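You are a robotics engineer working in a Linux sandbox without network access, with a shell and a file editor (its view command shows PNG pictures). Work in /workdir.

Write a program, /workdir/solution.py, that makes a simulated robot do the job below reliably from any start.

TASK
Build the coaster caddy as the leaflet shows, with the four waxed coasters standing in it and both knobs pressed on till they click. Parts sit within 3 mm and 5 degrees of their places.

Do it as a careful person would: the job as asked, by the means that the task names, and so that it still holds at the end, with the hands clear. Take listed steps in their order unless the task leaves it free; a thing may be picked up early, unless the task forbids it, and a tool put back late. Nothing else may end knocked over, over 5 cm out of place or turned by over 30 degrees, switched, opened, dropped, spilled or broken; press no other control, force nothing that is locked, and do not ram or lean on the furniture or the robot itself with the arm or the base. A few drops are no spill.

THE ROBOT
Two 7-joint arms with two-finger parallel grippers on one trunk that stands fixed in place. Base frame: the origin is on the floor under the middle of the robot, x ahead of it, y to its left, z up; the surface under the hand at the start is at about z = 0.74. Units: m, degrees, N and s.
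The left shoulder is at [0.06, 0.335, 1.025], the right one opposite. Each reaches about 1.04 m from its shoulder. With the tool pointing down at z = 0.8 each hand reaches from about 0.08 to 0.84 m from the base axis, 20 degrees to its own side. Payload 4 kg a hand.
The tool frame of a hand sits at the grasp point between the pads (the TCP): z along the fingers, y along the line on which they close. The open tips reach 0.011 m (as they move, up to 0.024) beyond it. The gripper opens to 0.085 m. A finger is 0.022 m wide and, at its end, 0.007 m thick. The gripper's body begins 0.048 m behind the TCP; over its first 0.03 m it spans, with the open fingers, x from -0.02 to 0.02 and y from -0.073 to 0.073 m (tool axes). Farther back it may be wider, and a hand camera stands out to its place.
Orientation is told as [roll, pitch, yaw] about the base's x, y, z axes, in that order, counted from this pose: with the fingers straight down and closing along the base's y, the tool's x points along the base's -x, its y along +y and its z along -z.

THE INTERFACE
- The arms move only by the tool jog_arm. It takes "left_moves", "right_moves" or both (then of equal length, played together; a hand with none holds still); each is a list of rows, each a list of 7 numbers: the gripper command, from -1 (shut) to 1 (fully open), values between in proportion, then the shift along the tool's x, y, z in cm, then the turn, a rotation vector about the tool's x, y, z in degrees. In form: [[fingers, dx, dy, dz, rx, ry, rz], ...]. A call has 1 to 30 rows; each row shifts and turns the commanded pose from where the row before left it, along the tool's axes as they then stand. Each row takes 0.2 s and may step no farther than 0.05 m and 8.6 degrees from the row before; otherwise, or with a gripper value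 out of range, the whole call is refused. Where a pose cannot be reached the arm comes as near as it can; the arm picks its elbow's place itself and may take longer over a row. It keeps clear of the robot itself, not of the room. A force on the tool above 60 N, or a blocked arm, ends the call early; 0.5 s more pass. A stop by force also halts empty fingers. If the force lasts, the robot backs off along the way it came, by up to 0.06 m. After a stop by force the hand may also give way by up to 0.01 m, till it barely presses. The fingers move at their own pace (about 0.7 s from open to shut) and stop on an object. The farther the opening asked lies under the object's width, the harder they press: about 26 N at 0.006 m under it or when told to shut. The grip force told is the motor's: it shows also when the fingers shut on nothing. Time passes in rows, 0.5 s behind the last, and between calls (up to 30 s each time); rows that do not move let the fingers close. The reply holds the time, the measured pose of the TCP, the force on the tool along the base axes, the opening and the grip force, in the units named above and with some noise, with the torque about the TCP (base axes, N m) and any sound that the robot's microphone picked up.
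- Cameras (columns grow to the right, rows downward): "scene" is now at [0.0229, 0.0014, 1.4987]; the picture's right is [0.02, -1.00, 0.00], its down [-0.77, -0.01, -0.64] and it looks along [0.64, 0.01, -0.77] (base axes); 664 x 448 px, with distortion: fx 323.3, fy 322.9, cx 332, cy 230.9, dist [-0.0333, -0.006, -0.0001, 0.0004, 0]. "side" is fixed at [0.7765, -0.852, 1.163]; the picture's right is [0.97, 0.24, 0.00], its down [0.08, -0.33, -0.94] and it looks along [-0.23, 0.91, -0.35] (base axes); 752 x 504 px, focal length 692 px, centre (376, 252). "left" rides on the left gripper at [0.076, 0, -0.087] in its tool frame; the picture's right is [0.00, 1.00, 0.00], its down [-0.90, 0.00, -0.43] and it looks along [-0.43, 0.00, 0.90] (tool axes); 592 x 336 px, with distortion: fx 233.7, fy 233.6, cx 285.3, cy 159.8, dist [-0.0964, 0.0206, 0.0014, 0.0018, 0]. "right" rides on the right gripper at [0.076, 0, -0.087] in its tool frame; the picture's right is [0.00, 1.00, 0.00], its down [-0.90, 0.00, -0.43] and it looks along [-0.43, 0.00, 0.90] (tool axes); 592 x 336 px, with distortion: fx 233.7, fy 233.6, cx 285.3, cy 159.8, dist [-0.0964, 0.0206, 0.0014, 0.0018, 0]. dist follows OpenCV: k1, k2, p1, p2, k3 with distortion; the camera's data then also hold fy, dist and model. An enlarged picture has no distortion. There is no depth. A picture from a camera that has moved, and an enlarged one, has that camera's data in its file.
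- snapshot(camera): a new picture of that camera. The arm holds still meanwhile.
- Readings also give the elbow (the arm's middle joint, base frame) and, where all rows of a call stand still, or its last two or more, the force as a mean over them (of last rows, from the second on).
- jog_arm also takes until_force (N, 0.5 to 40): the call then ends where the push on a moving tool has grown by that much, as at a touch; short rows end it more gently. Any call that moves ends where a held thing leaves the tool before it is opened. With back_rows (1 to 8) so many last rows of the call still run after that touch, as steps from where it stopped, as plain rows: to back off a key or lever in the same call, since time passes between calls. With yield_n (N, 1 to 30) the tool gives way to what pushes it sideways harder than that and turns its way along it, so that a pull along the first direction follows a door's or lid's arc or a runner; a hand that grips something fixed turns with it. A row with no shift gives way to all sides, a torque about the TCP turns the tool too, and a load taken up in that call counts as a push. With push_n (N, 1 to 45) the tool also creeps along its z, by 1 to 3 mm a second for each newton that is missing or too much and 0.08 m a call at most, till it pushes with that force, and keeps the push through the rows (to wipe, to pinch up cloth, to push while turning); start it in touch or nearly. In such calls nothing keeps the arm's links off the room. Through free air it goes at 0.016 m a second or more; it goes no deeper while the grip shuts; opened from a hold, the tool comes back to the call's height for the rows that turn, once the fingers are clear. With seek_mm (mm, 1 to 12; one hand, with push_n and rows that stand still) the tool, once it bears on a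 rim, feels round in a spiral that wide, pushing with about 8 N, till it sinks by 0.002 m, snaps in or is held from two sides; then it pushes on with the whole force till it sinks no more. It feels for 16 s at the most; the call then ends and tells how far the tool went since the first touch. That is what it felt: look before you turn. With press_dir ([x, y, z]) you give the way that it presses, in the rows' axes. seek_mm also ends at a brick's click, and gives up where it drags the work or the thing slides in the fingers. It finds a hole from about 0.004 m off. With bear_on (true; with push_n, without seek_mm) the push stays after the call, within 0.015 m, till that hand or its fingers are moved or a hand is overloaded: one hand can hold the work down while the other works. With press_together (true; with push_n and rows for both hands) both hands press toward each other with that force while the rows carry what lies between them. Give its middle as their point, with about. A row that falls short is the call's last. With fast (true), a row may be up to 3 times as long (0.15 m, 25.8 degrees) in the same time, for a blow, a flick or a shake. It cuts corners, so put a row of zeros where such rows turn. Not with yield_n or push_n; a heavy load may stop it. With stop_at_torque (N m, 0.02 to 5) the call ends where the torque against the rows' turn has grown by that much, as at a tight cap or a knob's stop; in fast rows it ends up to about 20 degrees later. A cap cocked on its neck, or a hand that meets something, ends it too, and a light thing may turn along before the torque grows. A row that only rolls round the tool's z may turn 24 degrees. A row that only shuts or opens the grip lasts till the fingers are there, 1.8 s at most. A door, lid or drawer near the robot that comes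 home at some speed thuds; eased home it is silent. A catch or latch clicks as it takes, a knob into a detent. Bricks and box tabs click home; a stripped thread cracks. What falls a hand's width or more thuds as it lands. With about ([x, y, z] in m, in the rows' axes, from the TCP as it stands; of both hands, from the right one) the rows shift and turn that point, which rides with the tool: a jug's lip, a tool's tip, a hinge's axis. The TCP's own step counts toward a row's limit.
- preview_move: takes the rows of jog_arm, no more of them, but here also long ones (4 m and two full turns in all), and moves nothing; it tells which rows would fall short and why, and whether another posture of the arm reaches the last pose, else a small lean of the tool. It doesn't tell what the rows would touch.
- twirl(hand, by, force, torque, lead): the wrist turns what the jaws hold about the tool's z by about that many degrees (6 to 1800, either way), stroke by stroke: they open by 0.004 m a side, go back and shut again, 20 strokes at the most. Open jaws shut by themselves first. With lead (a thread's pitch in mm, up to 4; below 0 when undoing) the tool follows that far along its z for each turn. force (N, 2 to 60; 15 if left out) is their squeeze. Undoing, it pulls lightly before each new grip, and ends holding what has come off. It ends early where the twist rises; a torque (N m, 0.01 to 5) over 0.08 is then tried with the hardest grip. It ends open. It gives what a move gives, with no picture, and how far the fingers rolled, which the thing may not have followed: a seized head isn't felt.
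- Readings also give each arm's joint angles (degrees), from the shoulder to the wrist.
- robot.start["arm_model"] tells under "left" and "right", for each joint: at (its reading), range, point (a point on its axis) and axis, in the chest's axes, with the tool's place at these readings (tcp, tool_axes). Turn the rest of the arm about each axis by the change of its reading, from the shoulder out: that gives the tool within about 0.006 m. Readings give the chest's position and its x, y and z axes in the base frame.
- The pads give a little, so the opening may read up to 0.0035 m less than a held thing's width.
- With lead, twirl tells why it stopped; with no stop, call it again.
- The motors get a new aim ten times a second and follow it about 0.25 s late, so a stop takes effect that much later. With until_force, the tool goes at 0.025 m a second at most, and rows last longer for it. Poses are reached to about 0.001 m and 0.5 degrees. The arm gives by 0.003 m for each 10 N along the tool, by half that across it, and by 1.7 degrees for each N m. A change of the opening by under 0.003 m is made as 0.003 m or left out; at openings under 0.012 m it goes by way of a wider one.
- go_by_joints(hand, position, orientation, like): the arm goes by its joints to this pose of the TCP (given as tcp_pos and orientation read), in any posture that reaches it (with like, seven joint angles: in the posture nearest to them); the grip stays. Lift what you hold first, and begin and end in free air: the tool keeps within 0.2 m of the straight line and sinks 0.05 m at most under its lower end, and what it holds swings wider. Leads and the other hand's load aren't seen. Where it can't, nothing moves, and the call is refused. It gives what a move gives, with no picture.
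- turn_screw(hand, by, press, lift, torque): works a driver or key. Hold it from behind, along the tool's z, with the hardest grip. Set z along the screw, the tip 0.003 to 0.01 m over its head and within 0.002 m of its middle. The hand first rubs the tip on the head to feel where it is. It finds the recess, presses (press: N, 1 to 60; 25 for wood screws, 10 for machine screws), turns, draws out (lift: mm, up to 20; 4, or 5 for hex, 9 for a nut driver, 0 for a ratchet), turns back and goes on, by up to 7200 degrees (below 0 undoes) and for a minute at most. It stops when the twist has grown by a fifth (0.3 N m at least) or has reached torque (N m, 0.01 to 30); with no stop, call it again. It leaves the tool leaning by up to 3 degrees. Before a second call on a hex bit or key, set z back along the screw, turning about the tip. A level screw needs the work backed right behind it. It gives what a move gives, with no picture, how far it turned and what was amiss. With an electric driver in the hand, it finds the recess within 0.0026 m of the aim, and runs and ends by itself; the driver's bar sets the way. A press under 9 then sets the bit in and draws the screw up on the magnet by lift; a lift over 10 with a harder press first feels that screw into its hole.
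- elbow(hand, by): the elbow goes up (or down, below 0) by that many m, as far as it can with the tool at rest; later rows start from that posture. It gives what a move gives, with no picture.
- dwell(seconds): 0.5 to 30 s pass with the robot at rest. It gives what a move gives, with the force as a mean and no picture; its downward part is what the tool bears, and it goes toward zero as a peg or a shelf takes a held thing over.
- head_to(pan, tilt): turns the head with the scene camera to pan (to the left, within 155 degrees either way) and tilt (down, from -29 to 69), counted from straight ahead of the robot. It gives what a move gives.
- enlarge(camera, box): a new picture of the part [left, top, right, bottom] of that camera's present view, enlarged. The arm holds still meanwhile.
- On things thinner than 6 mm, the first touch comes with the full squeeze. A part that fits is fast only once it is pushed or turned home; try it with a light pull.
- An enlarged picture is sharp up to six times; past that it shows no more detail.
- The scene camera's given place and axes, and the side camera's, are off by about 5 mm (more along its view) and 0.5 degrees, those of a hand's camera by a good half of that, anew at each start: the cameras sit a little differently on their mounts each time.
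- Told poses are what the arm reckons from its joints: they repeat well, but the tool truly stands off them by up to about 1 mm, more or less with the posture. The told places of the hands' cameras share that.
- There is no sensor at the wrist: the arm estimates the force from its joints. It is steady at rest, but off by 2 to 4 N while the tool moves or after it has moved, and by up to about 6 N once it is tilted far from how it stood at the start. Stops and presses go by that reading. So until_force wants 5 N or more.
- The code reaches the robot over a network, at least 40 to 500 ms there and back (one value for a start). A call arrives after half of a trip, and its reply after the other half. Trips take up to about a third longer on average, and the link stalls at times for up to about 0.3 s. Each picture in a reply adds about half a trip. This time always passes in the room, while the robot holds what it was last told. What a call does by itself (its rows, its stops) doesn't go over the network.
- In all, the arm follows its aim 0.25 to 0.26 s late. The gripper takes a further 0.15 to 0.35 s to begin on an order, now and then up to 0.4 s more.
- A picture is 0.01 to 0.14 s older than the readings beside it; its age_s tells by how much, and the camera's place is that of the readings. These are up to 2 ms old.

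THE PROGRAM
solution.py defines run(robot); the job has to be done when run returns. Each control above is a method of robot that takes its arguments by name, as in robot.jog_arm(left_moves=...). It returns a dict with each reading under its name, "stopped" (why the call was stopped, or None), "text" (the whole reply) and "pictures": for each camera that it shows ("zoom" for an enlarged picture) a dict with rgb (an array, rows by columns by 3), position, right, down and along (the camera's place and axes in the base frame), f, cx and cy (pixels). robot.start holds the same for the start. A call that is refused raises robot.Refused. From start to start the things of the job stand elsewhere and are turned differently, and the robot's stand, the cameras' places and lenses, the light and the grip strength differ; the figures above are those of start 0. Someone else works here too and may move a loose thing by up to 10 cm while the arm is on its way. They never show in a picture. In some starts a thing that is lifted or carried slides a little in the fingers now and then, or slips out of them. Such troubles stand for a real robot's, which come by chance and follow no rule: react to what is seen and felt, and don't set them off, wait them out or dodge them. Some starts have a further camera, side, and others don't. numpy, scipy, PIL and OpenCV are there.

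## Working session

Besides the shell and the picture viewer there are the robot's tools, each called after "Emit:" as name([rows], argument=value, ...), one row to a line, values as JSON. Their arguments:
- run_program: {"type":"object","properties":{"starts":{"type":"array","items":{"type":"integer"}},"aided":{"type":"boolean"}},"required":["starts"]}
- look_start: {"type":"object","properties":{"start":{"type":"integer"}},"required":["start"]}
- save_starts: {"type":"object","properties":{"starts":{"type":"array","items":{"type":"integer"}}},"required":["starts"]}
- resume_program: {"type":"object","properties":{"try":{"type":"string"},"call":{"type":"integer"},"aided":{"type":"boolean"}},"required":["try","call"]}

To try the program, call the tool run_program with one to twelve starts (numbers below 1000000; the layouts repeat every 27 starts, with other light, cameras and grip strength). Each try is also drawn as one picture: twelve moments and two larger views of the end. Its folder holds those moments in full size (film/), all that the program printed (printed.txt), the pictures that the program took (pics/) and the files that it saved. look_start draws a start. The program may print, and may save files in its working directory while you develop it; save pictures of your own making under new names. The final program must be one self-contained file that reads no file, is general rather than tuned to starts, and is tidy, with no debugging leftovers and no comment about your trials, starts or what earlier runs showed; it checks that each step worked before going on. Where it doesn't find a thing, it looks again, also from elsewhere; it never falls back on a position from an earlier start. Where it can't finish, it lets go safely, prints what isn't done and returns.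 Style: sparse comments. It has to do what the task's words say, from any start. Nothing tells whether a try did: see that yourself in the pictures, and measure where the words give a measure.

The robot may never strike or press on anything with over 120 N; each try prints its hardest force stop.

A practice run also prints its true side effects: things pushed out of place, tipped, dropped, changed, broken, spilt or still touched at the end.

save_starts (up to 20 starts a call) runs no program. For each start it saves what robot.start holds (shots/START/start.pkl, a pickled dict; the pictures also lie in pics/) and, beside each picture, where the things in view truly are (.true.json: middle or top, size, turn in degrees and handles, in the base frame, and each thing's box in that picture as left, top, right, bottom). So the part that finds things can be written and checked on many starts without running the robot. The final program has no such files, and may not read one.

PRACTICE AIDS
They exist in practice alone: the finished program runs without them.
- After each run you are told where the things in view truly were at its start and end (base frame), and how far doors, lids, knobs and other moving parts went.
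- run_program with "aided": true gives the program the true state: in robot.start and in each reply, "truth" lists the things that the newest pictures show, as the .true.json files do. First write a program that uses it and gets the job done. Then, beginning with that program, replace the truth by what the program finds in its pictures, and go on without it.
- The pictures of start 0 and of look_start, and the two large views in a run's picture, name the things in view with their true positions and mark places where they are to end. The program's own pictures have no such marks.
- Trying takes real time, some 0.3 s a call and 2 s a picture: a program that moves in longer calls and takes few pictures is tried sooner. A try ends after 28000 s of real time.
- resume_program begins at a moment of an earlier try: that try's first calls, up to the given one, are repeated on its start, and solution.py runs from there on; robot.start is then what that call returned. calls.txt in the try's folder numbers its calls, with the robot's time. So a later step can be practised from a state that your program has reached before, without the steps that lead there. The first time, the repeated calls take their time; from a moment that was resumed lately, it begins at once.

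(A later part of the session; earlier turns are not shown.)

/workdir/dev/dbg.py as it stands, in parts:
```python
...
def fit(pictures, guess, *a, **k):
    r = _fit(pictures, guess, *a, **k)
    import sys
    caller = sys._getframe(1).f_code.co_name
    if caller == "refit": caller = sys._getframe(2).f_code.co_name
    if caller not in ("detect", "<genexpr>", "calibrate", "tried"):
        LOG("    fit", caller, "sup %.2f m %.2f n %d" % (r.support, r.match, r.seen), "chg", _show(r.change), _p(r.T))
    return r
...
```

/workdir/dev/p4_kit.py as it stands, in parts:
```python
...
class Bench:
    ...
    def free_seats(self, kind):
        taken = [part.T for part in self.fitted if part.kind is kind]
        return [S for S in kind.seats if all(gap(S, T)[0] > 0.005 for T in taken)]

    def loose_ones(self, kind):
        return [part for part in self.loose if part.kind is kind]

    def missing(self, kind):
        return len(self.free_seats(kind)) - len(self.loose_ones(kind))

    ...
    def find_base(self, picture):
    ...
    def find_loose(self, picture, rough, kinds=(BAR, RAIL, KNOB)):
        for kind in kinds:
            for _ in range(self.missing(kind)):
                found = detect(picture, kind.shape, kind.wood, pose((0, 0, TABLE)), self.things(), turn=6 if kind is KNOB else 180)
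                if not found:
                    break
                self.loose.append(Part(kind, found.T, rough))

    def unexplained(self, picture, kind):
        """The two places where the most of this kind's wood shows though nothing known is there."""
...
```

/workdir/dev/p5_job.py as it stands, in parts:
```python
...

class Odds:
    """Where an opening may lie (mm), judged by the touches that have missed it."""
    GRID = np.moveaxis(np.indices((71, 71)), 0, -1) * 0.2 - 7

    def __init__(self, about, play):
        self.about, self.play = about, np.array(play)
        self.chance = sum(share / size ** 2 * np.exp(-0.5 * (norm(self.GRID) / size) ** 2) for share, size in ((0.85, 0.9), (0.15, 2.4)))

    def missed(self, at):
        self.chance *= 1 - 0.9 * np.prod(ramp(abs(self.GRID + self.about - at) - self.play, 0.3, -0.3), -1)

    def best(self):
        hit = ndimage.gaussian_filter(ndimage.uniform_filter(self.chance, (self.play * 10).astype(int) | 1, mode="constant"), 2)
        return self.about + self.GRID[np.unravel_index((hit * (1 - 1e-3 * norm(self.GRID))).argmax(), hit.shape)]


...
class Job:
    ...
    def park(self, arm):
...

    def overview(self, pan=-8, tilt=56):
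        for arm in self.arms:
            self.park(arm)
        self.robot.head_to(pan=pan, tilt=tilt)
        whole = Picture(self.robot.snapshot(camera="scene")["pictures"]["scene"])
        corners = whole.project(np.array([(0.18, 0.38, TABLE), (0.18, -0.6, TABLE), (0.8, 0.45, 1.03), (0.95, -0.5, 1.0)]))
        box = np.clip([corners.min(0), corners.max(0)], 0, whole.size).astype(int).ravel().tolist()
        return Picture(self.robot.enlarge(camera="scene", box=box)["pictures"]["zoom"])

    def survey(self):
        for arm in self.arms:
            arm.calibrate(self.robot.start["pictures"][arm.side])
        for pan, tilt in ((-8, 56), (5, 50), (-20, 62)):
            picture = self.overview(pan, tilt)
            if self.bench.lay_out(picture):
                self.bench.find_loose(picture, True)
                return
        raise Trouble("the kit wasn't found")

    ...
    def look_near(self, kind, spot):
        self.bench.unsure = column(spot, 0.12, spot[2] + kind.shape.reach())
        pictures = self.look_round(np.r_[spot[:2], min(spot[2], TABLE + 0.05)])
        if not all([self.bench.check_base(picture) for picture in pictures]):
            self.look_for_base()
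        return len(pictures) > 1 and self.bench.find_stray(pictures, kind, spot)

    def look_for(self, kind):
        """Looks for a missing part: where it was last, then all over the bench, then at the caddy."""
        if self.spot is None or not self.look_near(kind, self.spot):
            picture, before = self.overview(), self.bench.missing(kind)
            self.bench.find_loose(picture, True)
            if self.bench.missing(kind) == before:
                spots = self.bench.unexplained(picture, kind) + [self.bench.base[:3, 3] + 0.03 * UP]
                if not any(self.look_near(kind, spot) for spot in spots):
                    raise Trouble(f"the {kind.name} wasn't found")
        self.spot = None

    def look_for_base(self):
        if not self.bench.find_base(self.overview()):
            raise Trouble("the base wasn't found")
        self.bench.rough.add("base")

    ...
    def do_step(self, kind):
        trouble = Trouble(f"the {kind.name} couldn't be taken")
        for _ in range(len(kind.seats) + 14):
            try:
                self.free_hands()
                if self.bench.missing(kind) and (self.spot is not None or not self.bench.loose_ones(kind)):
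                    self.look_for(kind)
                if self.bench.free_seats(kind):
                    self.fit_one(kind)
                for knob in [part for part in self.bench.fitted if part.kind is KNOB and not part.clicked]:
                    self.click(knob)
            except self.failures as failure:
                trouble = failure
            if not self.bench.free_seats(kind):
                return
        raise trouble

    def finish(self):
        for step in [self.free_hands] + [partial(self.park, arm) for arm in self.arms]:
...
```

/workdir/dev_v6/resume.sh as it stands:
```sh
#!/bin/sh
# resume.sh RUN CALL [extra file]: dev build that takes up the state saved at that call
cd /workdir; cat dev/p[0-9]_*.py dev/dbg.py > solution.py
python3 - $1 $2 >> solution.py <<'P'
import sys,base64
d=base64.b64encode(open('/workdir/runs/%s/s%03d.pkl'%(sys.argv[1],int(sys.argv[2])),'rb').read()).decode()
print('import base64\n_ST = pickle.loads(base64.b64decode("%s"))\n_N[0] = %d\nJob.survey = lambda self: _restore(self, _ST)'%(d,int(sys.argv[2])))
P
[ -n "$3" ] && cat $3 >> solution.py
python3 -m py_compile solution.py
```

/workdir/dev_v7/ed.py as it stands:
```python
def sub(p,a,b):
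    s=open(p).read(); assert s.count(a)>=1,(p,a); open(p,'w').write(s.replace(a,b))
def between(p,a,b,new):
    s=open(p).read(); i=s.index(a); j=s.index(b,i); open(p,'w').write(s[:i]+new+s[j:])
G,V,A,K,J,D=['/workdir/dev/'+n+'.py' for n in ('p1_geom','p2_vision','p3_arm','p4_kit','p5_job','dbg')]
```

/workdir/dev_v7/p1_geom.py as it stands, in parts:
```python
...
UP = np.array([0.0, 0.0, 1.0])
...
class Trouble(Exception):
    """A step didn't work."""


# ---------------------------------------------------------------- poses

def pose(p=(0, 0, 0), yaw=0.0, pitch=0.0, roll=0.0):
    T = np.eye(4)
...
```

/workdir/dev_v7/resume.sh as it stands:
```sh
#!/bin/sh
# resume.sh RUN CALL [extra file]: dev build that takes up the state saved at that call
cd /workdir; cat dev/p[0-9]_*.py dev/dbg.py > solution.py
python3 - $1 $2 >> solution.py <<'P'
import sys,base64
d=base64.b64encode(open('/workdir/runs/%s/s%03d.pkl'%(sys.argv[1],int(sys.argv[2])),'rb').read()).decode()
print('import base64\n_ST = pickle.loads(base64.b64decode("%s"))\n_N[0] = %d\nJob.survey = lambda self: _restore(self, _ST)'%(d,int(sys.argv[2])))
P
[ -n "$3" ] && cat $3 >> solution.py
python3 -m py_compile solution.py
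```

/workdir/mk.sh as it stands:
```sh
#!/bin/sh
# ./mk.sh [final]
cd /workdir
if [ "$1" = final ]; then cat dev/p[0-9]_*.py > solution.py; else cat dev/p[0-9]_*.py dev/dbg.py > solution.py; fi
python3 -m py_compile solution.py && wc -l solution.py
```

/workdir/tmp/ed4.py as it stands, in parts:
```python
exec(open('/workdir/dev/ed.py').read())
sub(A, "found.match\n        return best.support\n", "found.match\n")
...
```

```bash
cd /workdir && grep -n "PLAN\|TROUBLE\|LOCATED\|truth\|NOTE\|locate\|snapshot scene" runs/048_start83/log.txt | cut -c1-200 | head -50; sed -n 1,22p runs/048_start83/log.txt | cut -c1-220
```

```text
6: 563 PLAN knob Grip right cost 4.48 part (894.6 -58.9 740.0 | [0. 0. 0.]) grip (-10.7 -6.2 28.1 | [   0.   36. -150.]) rock 0 seat (-66.0 0.0 144.0 | [   0.    0. -120.]) 0
38: 589 TROUBLE the knob slipped out
65: 626   locate score 0.15 match 0.62 n 36 (837.4 36.9 771.4 | [ 30.5  -5.3 143. ])
66: 626 LOCATED knob False loose [] fitted 9
67: 626       truth [([0.736, -0.094, 0.751], 158.0, 0), ([1.041, 0.074, 0.75], -157.0, 90)]
71: 636   #337 snapshot scene
95: 677   locate score 0.00 match 0.00 n 0 (740.1 -308.1 736.9 | [  21.4   -2.1 -122.3])
96: 677 LOCATED knob False loose [] fitted 9
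97: 677       truth [([0.736, -0.094, 0.751], 158.0, 0), ([1.041, 0.074, 0.75], -157.0, 90)]
126: 736   locate score 0.04 match 0.51 n 29 (629.9 20.5 819.9 | [  88.4  -66.8 -143.8])
127: 736 LOCATED knob False loose [] fitted 9
128: 736       truth [([0.736, -0.094, 0.751], 158.0, 0), ([1.041, 0.074, 0.75], -157.0, 90)]
129: 736 TROUBLE the knob wasn't found
136: 754 NOTE home right [13.7, 15.4, -1.6, 71.1, 0.3, 93.6, 14.8] None (470.1 -219.3 1140.0 | [-179.9    0.1   30. ])
163: 791   locate score 0.12 match 0.57 n 78 (834.6 36.4 795.7 | [172.3  36.2  34.8])
164: 791 LOCATED knob False loose [] fitted 9
165: 791       truth [([0.736, -0.094, 0.751], 158.0, 0), ([1.041, 0.074, 0.75], -157.0, 90)]
169: 802   #430 snapshot scene
195: 848   locate score 0.06 match 0.48 n 15 (841.9 -132.1 755.5 | [-158.9  -24.1   62. ])
196: 848 LOCATED knob False loose [] fitted 9
197: 848       truth [([0.736, -0.094, 0.751], 158.0, 0), ([1.041, 0.074, 0.75], -157.0, 90)]
228: 897   locate score 0.04 match 0.93 n 4 (778.8 86.4 747.0 | [-79.9 -18.1 -13.3])
229: 897 LOCATED knob False loose [] fitted 9
230: 897       truth [([0.736, -0.094, 0.751], 158.0, 0), ([1.041, 0.074, 0.75], -157.0, 90)]
231: 897 TROUBLE the knob wasn't found
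260: 938   locate score 0.13 match 0.57 n 92 (836.1 26.9 789.3 | [-105.5  -26.3   29. ])
261: 938 LOCATED knob False loose [] fitted 9
262: 938       truth [([0.736, -0.094, 0.751], 158.0, 0), ([1.041, 0.074, 0.75], -157.0, 90)]
266: 948   #521 snapshot scene
292: 997   locate score 0.04 match 0.96 n 3 (781.4 -101.7 752.8 | [-109.4    1.4  -23.2])
293: 997 LOCATED knob False loose [] fitted 9
294: 997       truth [([0.736, -0.094, 0.751], 158.0, 0), ([1.041, 0.074, 0.75], -157.0, 90)]
326:1055   locate score 0.04 match 0.85 n 9 (828.5 32.8 757.1 | [ 86.3   0.3 137.2])
327:1055 LOCATED knob False loose [] fitted 9
328:1055       truth [([0.736, -0.094, 0.751], 158.0, 0), ([1.041, 0.074, 0.75], -157.0, 90)]
329:1055 TROUBLE the knob wasn't found
359:1123   locate score 0.13 match 0.52 n 47 (847.2 24.6 771.8 | [ 43.1   6.8 126. ])
360:1123 LOCATED knob False loose [] fitted 9
361:1123       truth [([0.736, -0.094, 0.751], 158.0, 0), ([1.041, 0.074, 0.75], -157.0, 90)]
365:1138   #614 snapshot scene
389:1196   locate score 0.00 match 0.00 n 0 (765.2 -110.0 749.3 | [-110.    23.9  139.5])
390:1196 LOCATED knob False loose [] fitted 9
391:1196       truth [([0.736, -0.094, 0.751], 158.0, 0), ([1.041, 0.074, 0.75], -157.0, 90)]
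395:1213 NOTE home right [14.0, 15.2, -1.2, 71.4, 0.4, 93.3, 14.7] None (470.1 -220.4 1140.2 | [179.9  -0.1  29.9])
402:1231 NOTE home left [14.4, 15.4, -0.6, 71.0, 0.0, 93.8, 15.3] None (469.8 219.8 1140.2 | [179.8   0.2 -30.2])
430:1283   locate score 0.07 match 0.56 n 8 (828.2 33.4 757.1 | [-87.2 -15.4 -46. ])
431:1283 LOCATED knob False loose [] fitted 9
432:1283       truth [([0.736, -0.094, 0.751], 158.0, 0), ([1.041, 0.074, 0.75], -157.0, 90)]
433:1283 TROUBLE the knob wasn't found
462:1334   locate score 0.15 match 0.41 n 93 (845.1 21.2 775.1 | [-45.4  16.7 -31.5])
 553 STATE at call 290
 557   #291 preview every row is in reach
 558   #292 t503 l 1  [0.6431, 0.0353, 0.9931] [0.1, 12.1, 131.2] F [0.8, 0.3, -0.6] w 0.0503 J [  7  49 -45  54  31  75   7]  
 563   #293 t509 l 26  [0.1295, 0.7498, 1.0795] [-0.1, 0.3, 130.0] F [1.1, -0.4, -1.2] w 0.0852 J [-115   23  -52   80   18   85  114]  
 563   #294 preview every row is in reach
 563 PLAN knob Grip right cost 4.48 part (894.6 -58.9 740.0 | [0. 0. 0.]) grip (-10.7 -6.2 28.1 | [   0.   36. -150.]) rock 0 seat (-66.0 0.0 144.0 | [   0.    0. -120.]) 0
 564   #295 preview every row is in reach
 565   #296 t511 r 1  [0.1309, -0.7493, 1.0818] [0.1, 0.0, -129.9] F [0.1, -1.3, -0.4] w 0.0852 J [-68  16  17  82  -5  83 135]  
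 569   #297 t516 r 27  [0.8082, -0.1336, 0.8575] [1.2, 32.0, -147.5] F [0.0, 1.3, 1.4] w 0.0852 J [ 10  54  -1  64 -19  32  35]  
 571   #298 t518 r 3  [0.8833, -0.0647, 0.8366] [0.1, 36.0, -149.6] F [-0.1, 0.7, 1.1] w 0.0852 J [ 15  68   3  40 -19  38  26]  
 573   #300 snapshot right
 573     fit check_part sup 1.00 m 0.96 n 16 chg [-0.37  0.21  0.16  0.   -0.   -0.  ] (894.2 -58.7 740.2 | [ 0. -0.  0.])
 573     fit check_part sup 1.00 m 0.96 n 16 chg [-0.37  0.21  0.16  0.   -0.   -0.  ] (894.2 -58.7 740.2 | [ 0. -0.  0.])
 573     fit lies_down sup 1.00 m 0.96 n 16 chg [-0.   -0.    0.15  0.    0.   -0.  ] (894.2 -58.7 740.1 | [ 0.  0. -0.])
 573     fit lies_down sup 0.67 m 0.46 n 24 chg [-1.6   0.22 -0.04 -0.    0.   -0.4 ] (881.6 -58.5 750.0 | [-0.   0.  -0.4])
 573     fit lies_down sup 0.79 m 0.51 n 24 chg [-1.33 -0.56 -0.02 -0.    0.    1.07] (882.6 -63.0 750.0 | [-0.   0.   1.1])
 573     fit lies_down sup 0.67 m 0.52 n 24 chg [-1.15 -0.99 -0.01  0.   -0.    0.29] (884.6 -66.8 750.0 | [ 0.  -0.   0.3])
 573     fit lies_down sup 0.83 m 0.58 n 24 chg [-0.74 -1.1  -0.09 -0.01  0.   -0.33] (888.0 -69.3 749.9 | [-0.   0.  -0.3])
 573     fit lies_down sup 0.75 m 0.55 n 24 chg [-0.71 -1.83  0.06  0.   -0.    0.5 ] (893.9 -71.5 750.1 | [0.  0.  8.2])
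 573     fit lies_down sup 0.67 m 0.46 n 24 chg [-0.21 -1.08  0.   -0.    0.   -0.39] (898.1 -70.6 750.0 | [-0.   0.   7.3])
 573     fit lies_down sup 0.75 m 0.52 n 24 chg [-0.06 -2.26 -0.05 -0.   -0.    0.52] (902.0 -68.4 750.0 | [-0.  -0.   8.2])
 573     fit lies_down sup 0.79 m 0.56 n 24 chg [ 0.43 -1.92 -0.06 -0.   -0.    0.91] (902.9 -67.7 749.9 | [-0.  -0.  -6.8])
```

View /workdir/runs/048_start83/film.png

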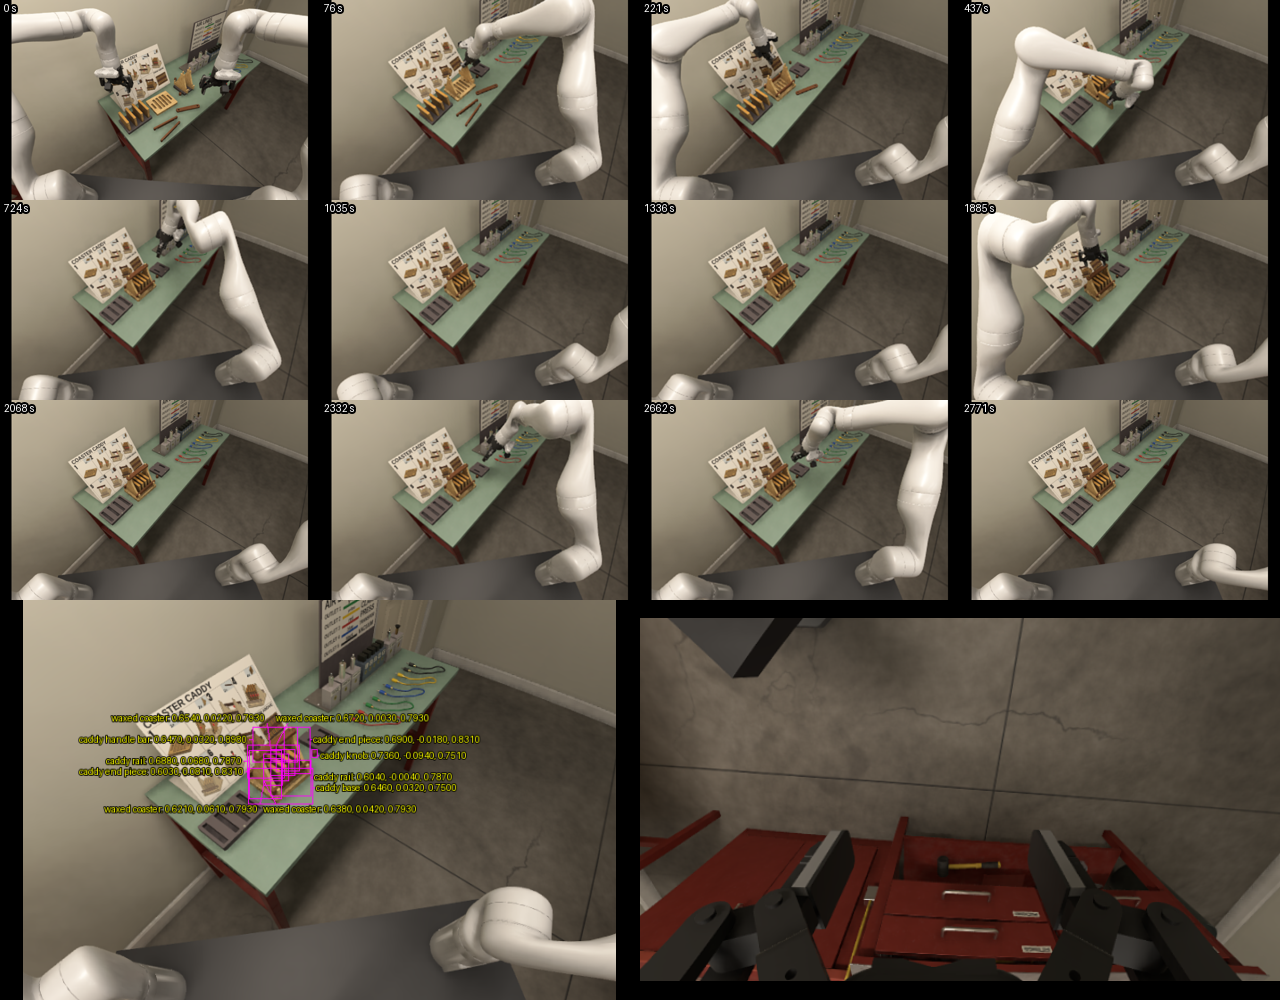

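```bash
cd /workdir && python3 - <<'E'
exec(open('/workdir/dev/ed.py').read())
sub(G,'''    """A step didn't work."""
''','''    """A step didn't work."""


class Lost(Trouble):
    """A part was looked for everywhere in vain."""
''')
between(J,'''    def look_for(self, kind):''','''    def look_for_base(self):''','''    def look_all_over(self, kind, head):
        picture, before = self.overview(head), self.bench.missing(kind)
        self.bench.find_loose(picture, True)
        spots = self.bench.unexplained(picture, kind) + [self.bench.base[:3, 3] + 0.03 * UP]
        return self.bench.missing(kind) < before or any(self.look_near(kind, spot) for spot in spots)

    def look_for(self, kind):
        """Looks for a missing part where it was last, then all over the bench, and all that again if need be."""
        found = any((self.spot is not None and self.look_near(kind, self.spot)) or self.look_all_over(kind, head) for head in HEADS)
        self.spot = None
        if not found:
            raise Lost(f"the {kind.name} wasn't found")

''')
sub(J,'''    def overview(self, pan=-8, tilt=56):
        for arm in self.arms:
            self.park(arm)
        self.robot.head_to(pan=pan, tilt=tilt)
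''','''    def overview(self, head):
        for arm in self.arms:
            self.park(arm)
        self.robot.head_to(**head)
''')
sub(J,'''        for pan, tilt in ((-8, 56), (5, 50), (-20, 62)):
            picture = self.overview(pan, tilt)
''','''        for picture in map(self.overview, HEADS):
''')
sub(J,'''        if not self.bench.find_base(self.overview()):
''','''        if not any(self.bench.find_base(picture) for picture in map(self.overview, HEADS)):
''')
sub(J,'''class Odds:
''','''HEADS = [dict(pan=-8, tilt=56), dict(pan=5, tilt=50), dict(pan=-20, tilt=62)]


class Odds:
''')
sub(J,'''            if not self.bench.free_seats(kind):
                return
        raise trouble''','''            if not self.bench.free_seats(kind):
                return
            if isinstance(trouble, Lost) and not self.bench.loose_ones(kind):
                break
        raise trouble''')
sub(D,'''("detect", "<genexpr>", "calibrate", "tried")''','''("detect", "<genexpr>", "calibrate", "tried", "lies_down")''')
E
grep -n "def do_step" -A24 dev/p5_job.py; dev/resume.sh 047_start83 355
```

```text
666:    def do_step(self, kind):
667-        trouble = Trouble(f"the {kind.name} couldn't be taken")
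668-        for _ in range(len(kind.seats) + 14):
669-            try:
670-                self.free_hands()
671-                if self.bench.missing(kind) and (self.spot is not None or not self.bench.loose_ones(kind)):
672-                    self.look_for(kind)
673-                if self.bench.free_seats(kind):
674-                    self.fit_one(kind)
675-                for knob in [part for part in self.bench.fitted if part.kind is KNOB and not part.clicked]:
676-                    self.click(knob)
677-            except self.failures as failure:
678-                trouble = failure
679-            if not self.bench.free_seats(kind):
680-                return
681-            if isinstance(trouble, Lost) and not self.bench.loose_ones(kind):
682-                break
683-        raise trouble
684-
685-    def finish(self):
686-        for step in [self.free_hands] + [partial(self.park, arm) for arm in self.arms]:
687-            try:
688-                step()
689-            except self.failures as failure:
690-                print("The hands aren't clear:", failure)
```

Emit:
resume_program(try="047_start83", call=355, aided=true)

```text
start 83: the program ran to its end; ended at 766 s after 78 calls; force stops 0; side effects: caddy knob1 on the floor; picture: runs/049_start83/film.png
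truly, at the start (base frame, m): caddy base middle [0.647, 0.034, 0.75], turned 131.0 degrees; waxed coaster middle [0.45, 0.236, 0.792], turned 45.0 degrees; waxed coaster middle [0.482, 0.204, 0.792], turned 45.0 degrees; waxed coaster middle [0.515, 0.171, 0.792], turned 45.0 degrees; waxed coaster middle [0.547, 0.139, 0.792], turned 45.0 degrees; caddy end piece middle [0.783, -0.098, 0.83], turned -45.0 degrees; caddy rail middle [0.43, -0.032, 0.751], turned -39.0 degrees; caddy end piece middle [0.829, -0.143, 0.83], turned -45.0 degrees; caddy rail middle [0.484, -0.001, 0.751], turned -55.0 degrees; caddy handle bar middle [0.612, -0.143, 0.746], turned -71.0 degrees; caddy knob middle [0.736, -0.094, 0.751], turned 158.0 degrees; caddy knob middle [0.894, -0.059, 0.751], turned -170.0 degrees; coaster caddy leaflet middle [0.771, 0.196, 0.873], turned -44.0 degrees
truly, at the end (base frame, m): caddy base middle [0.646, 0.032, 0.75], turned 131.0 degrees; waxed coaster middle [0.672, 0.003, 0.793], turned 42.0 degrees; waxed coaster middle [0.655, 0.022, 0.793], turned 41.0 degrees; waxed coaster middle [0.638, 0.042, 0.793], turned 41.0 degrees; waxed coaster middle [0.621, 0.061, 0.793], turned 41.0 degrees; caddy end piece middle [0.603, 0.081, 0.831], turned -49.0 degrees; caddy rail middle [0.688, 0.068, 0.787], turned -49.0 degrees; caddy end piece middle [0.69, -0.018, 0.831], turned -49.0 degrees; caddy rail middle [0.605, -0.005, 0.787], turned -49.0 degrees; caddy handle bar middle [0.647, 0.031, 0.898], turned -49.0 degrees; caddy knob middle [0.69, -0.018, 0.915], turned 161.0 degrees; caddy knob middle [-0.201, -1.954, 0.01], turned -119.0 degrees
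```

```bash
cd /workdir && grep -v "preview\|fit check" runs/049_start83/log.txt | cut -c1-220 | tail -75
```

```text
 132 STATE at call 355
 142 PLAN knob Grip right cost 2.91 part (531.2 -95.8 740.0 | [ 0.  0. -0.]) grip (-4.4 0.0 29.1 | [  0. -12.   0.]) rock 0 seat (-66.0 0.0 144.0 | [   0.    0. -120.]) 0
 144   #358 t622 r 1  [0.5177, 0.14, 1.1208] [0.2, 11.9, -138.4] F [0.7, 0.1, -0.1] w 0.032 J [44 45 -9 28  8 96 -6]  
 149   #359 t627 r 24  [0.5269, -0.0952, 0.8369] [0.2, -12.0, -0.2] F [0.6, 0.7, 0.9] w 0.0852 J [  8  41 -34  99  44  43 114]  
 151   #361 snapshot right
 153   #364 t630 r 1  [0.527, -0.0952, 0.8368] [0.2, -12.0, -0.1] F [0.6, 0.8, 0.4] w 0.0852 J [  8  41 -34  99  44  43 114]  
 159   #365 t636 r 27  [0.5624, -0.1231, 0.8367] [-16.1, -16.3, -178.5] F [0.6, -0.6, -0.3] w 0.0852 J [ 10  52  -4  69 -16  72  -7]  
 161   #366 t637 r 6  [0.5735, -0.1316, 0.8458] [0.4, -30.1, 138.8] F [-0.8, -1.5, 0.2] w 0.0852 J [ 10  58   3  58 -25  86 -42]  
 163   #368 snapshot right
 165   #371 t640 r 1  [0.5734, -0.1317, 0.846] [0.3, -30.1, 139.0] F [-0.7, -1.3, 0.1] w 0.0852 J [ 10  58   3  58 -25  86 -42]  
 171   #372 t646 r 27  [0.4942, -0.0926, 0.8464] [13.9, -16.5, -45.5] F [1.4, -0.1, 0.9] w 0.0852 J [ 30  32 -10 112  46  28  59]  
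 172   #373 t647 r 5  [0.4773, -0.0855, 0.8457] [0.0, -29.9, -10.7] F [0.6, 0.6, 0.6] w 0.0852 J [ 41  32  -6 117  67  31  64]  
 174   #375 snapshot right
 176   #378 t649 r 1  [0.4773, -0.0854, 0.8458] [0.0, -29.9, -10.8] F [0.6, 0.6, 0.6] w 0.0852 J [ 41  32  -6 117  67  31  64]  
 179   #379 t653 r 14  [0.5361, -0.0684, 0.8579] [-0.3, -14.6, -101.0] F [0.4, 0.8, 0.4] w 0.0852 J [31 49 -6 68 15 74 38]  
 183   #381 snapshot right
 184   #384 t655 r 1  [0.5362, -0.0674, 0.8574] [-0.2, -14.6, -100.9] F [0.3, 0.1, 2.0] w 0.0852 J [31 49 -6 68 15 74 38]  
 189   #385 t661 r 27  [0.5209, -0.1492, 0.846] [0.1, -30.1, 78.9] F [0.7, 0.9, 0.7] w 0.0852 J [ 11  36  10 108 -56  44 -60]  
 191   #387 snapshot right
 196   locate score 0.17 match 0.69 n 72 (735.8 -92.7 742.4 | [ 1.9  0.1 61.9])
 196 LOCATED knob True loose [('(736.2 -92.9 740.0 | [ 0.   0.  63.9])', array([736.2, -92.9, 751. ]))] fitted 10
 196       truth [([0.736, -0.094, 0.751], 158.0, 0), ([-0.201, -1.954, 0.01], -119.0, 90)]
 196 STATE at call 387
 210 PLAN knob Grip right cost 1.38 part (736.2 -92.9 740.0 | [ 0.   0.  63.9]) grip (1.7 4.7 31.0 | [ 0.  0. 70.]) rock 0 seat False 0.0
 212   #390 t674 r 1  [0.5209, -0.1491, 0.8461] [0.0, -30.1, 79.2] F [0.8, 0.7, 0.8] w 0.0852 J [ 11  36  10 108 -56  44 -60]  
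 214   #391 t677 r 9  [0.7322, -0.0881, 0.8616] [0.1, 0.2, 134.1] F [1.1, -1.1, -0.1] w 0.0852 J [ 22  72  20  15 -19  94 -63]  
 216   #393 snapshot right
 218   #394 t680 r 4  [0.7329, -0.0892, 0.8607] [-0.1, 0.1, 134.0] F [0.3, -0.6, 0.2] w 0.0364 J [ 22  72  20  16 -19  93 -63]  
 222   #395 t684 r 18 {'until_force': 10} [0.7327, -0.0888, 0.7712] [0.0, 0.1, 134.0] F [-0.4, -0.7, 1.0] w 0.0364 J [ 24  74  19  27 -19  80 -61]  
 224   #396 t686 r 2  [0.7334, -0.0886, 0.7709] [0.0, 0.1, 134.0] F [-0.1, -0.5, 0.6] w 0.0201 J [ 23  75  19  26 -19  80 -61]  
 226   #398 snapshot right
 244   #400 t695 r 17  [0.6706, -0.1644, 0.8018] [0.1, 0.0, 115.0] F [0.2, 0.4, 0.0] w 0.0201 J [ 26  58  24  61 -23  66 -67]  
 250   #401 t700 r 22 {'until_force': 6} [0.6716, -0.1646, 0.7709] [0.1, 0.0, 115.1] F [1.2, 0.3, 0.4] w 0.0201 J [ 25  61  24  61 -23  62 -67] STOP stopped in row 19 (right hand): F
 252   #402 t701 r 2  [0.6717, -0.1646, 0.7709] [0.1, 0.0, 115.1] F [1.3, 0.3, -0.1] w 0.032 J [ 25  61  24  61 -23  62 -67]  
 254   #403 t703 r 9  [0.6707, -0.1651, 0.8405] [0.1, 0.1, 115.0] F [0.3, -0.1, -0.2] w 0.032 J [ 25  56  25  59 -22  70 -68]  
 254 STATE at call 403
 261 PLAN knob Grip right cost 2.79 part (672.6 -168.9 740.0 | [ 0.   0.  49.8]) grip (-2.2 3.8 29.1 | [  0. -12. -60.]) rock 0 seat (-66.0 0.0 144.0 | [  0.   0. -60.]) 0
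 262   #406 t708 r 1  [0.6706, -0.1648, 0.8405] [0.1, 0.0, 115.1] F [0.3, 0.1, -0.1] w 0.032 J [ 25  56  25  59 -22  70 -68]  
 269   #407 t714 r 27  [0.669, -0.1676, 0.8304] [7.3, -6.4, -58.9] F [0.7, 0.0, -0.1] w 0.0852 J [  9  50 -16  73  22  52  91]  
 270   #408 t716 r 7  [0.6688, -0.1683, 0.8296] [-0.1, -11.9, -10.3] F [-0.1, -0.8, 1.6] w 0.0852 J [  4  51 -26  75  34  51 130]  
 272   #410 snapshot right
 275   #411 t719 r 4  [0.6711, -0.1686, 0.8295] [-0.1, -11.9, -10.4] F [0.7, 0.3, 0.7] w 0.036 J [  4  51 -26  75  34  51 130]  
 278   #412 t722 r 13 {'until_force': 10} [0.6711, -0.1698, 0.7685] [-0.1, -12.0, -9.9] F [1.2, 1.1, 1.1] w 0.036 J [  5  56 -24  77  37  44 127]  
 280   #413 t724 r 2  [0.6711, -0.1699, 0.7686] [-0.1, -11.9, -9.9] F [1.2, 1.1, 1.2] w 0.0201 J [  5  56 -24  77  37  44 127]  
 282   #415 snapshot right
 292   #416 t731 r 27  [0.6864, -0.0191, 0.9659] [-0.1, -12.1, 11.1] F [-0.6, -0.5, 0.6] w 0.0201 J [ 17  54 -35  43  34  78 150]  
 294   #417 t732 r 1 {'until_force': 9} [0.6863, -0.0191, 0.9664] [-0.1, -12.1, 11.1] F [-0.7, -0.5, 0.5] w 0.0201 J [ 17  54 -35  43  34  78 150]  
 296   #419 snapshot right
 296     held [ 1 ] weight 8.21
 296     fit sight sup 1.00 m 0.80 n 17 chg [-0.   -0.02 -0.   -0.03 -0.    0.  ] (686.3 -19.1 966.3 | [-179.9   12.1 -168.9])
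 297       HELD true-believed [-1.   1.   0.3] tilt 0 rel [-1.1  0.3  0.3]
 301   #420 t736 r 10 {'until_force': 7} [0.6858, -0.0184, 0.9455] [-0.1, -12.1, 11.6] F [0.1, 0.3, 0.7] w 0.0201 J [ 16  55 -35  46  34  75 150]  
 301       at [-0.01  0.52] h 12.9
 308   #421 t739 r 17 {'until_force': 7} [0.6865, -0.0188, 0.9341] [-0.1, -12.1, 11.6] F [-0.1, 0.7, 2.2] w 0.0201 J [ 16  55 -35  48  34  73 149] STOP stopped in row 16 (right hand): F
 308       at [-0.17 -0.27] h 1.5
 310   #422 t741 r 2  [0.6865, -0.0189, 0.934] [-0.1, -12.1, 11.6] F [-0.2, 0.6, 1.2] w 0.032 J [ 16  55 -35  48  34  73 149]  
 312   #423 t743 r 9  [0.6859, -0.0187, 1.0035] [-0.1, -12.1, 11.6] F [0.0, -0.5, 0.8] w 0.032 J [ 18  54 -35  37  33  84 153]  
 314   #424 t745 r 2  [0.686, -0.019, 1.0037] [-0.1, -12.1, 11.6] F [0.0, -0.5, 0.8] w 0.0 J [ 18  53 -35  37  33  84 153]  
 316   #425 t746 r 4  [0.6884, -0.0182, 0.984] [0.0, -24.1, 11.5] F [0.8, -0.6, 2.0] w 0.0 J [ 14  45 -33  62  38  59 142]  
 319   #426 t748 r 7 {'until_force': 10} [0.6891, -0.0181, 0.9595] [0.0, -24.1, 11.5] F [-0.4, -0.4, 1.8] w 0.0 J [ 14  46 -32  65  39  56 140]  
 324   #427 t751 r 12 {'until_force': 7} [0.6888, -0.0178, 0.9549] [0.1, -24.4, 11.5] F [0.4, 0.6, 3.4] w 0.0 J [ 14  46 -32  66  39  54 140] STOP stopped in row 10 (right hand): F
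 324 NOTE proud 3.5
 330   #428 t754 r 9 {'until_force': 22} [0.6892, -0.0179, 0.9544] [0.4, -24.5, 11.3] F [-1.1, 0.1, 10.7] w 0.0 J [ 14  46 -32  66  39  54 140]  
 337   #429 t757 r 13 {'until_force': 30} [0.6901, -0.0178, 0.9535] [0.5, -25.1, 11.3] F [-3.1, -1.6, 22.7] w 0.0 J [ 14  46 -32  67  40  53 139]  heard: snap
 341   #430 t758 r 6  [0.6881, -0.018, 0.9821] [0.0, -22.9, 11.5] F [1.0, 0.0, 0.1] w 0.0 J [ 15  46 -33  61  37  61 143]  
 342   #432 t759 r 1  [0.6879, -0.0181, 0.9841] [-0.1, -22.9, 11.5] F [0.6, -0.2, 0.2] w 0.0 J [ 15  46 -33  60  37  61 143]  
 349   #433 t766 r 27  [0.1313, -0.7494, 1.0835] [0.4, 0.0, -130.0] F [0.6, -0.1, 0.1] w 0.0852 J [-72  15  12  82  -4  83 134]  
 349 end
```

```bash
cd /workdir && ./mk.sh
```

```text
2268 solution.py
```

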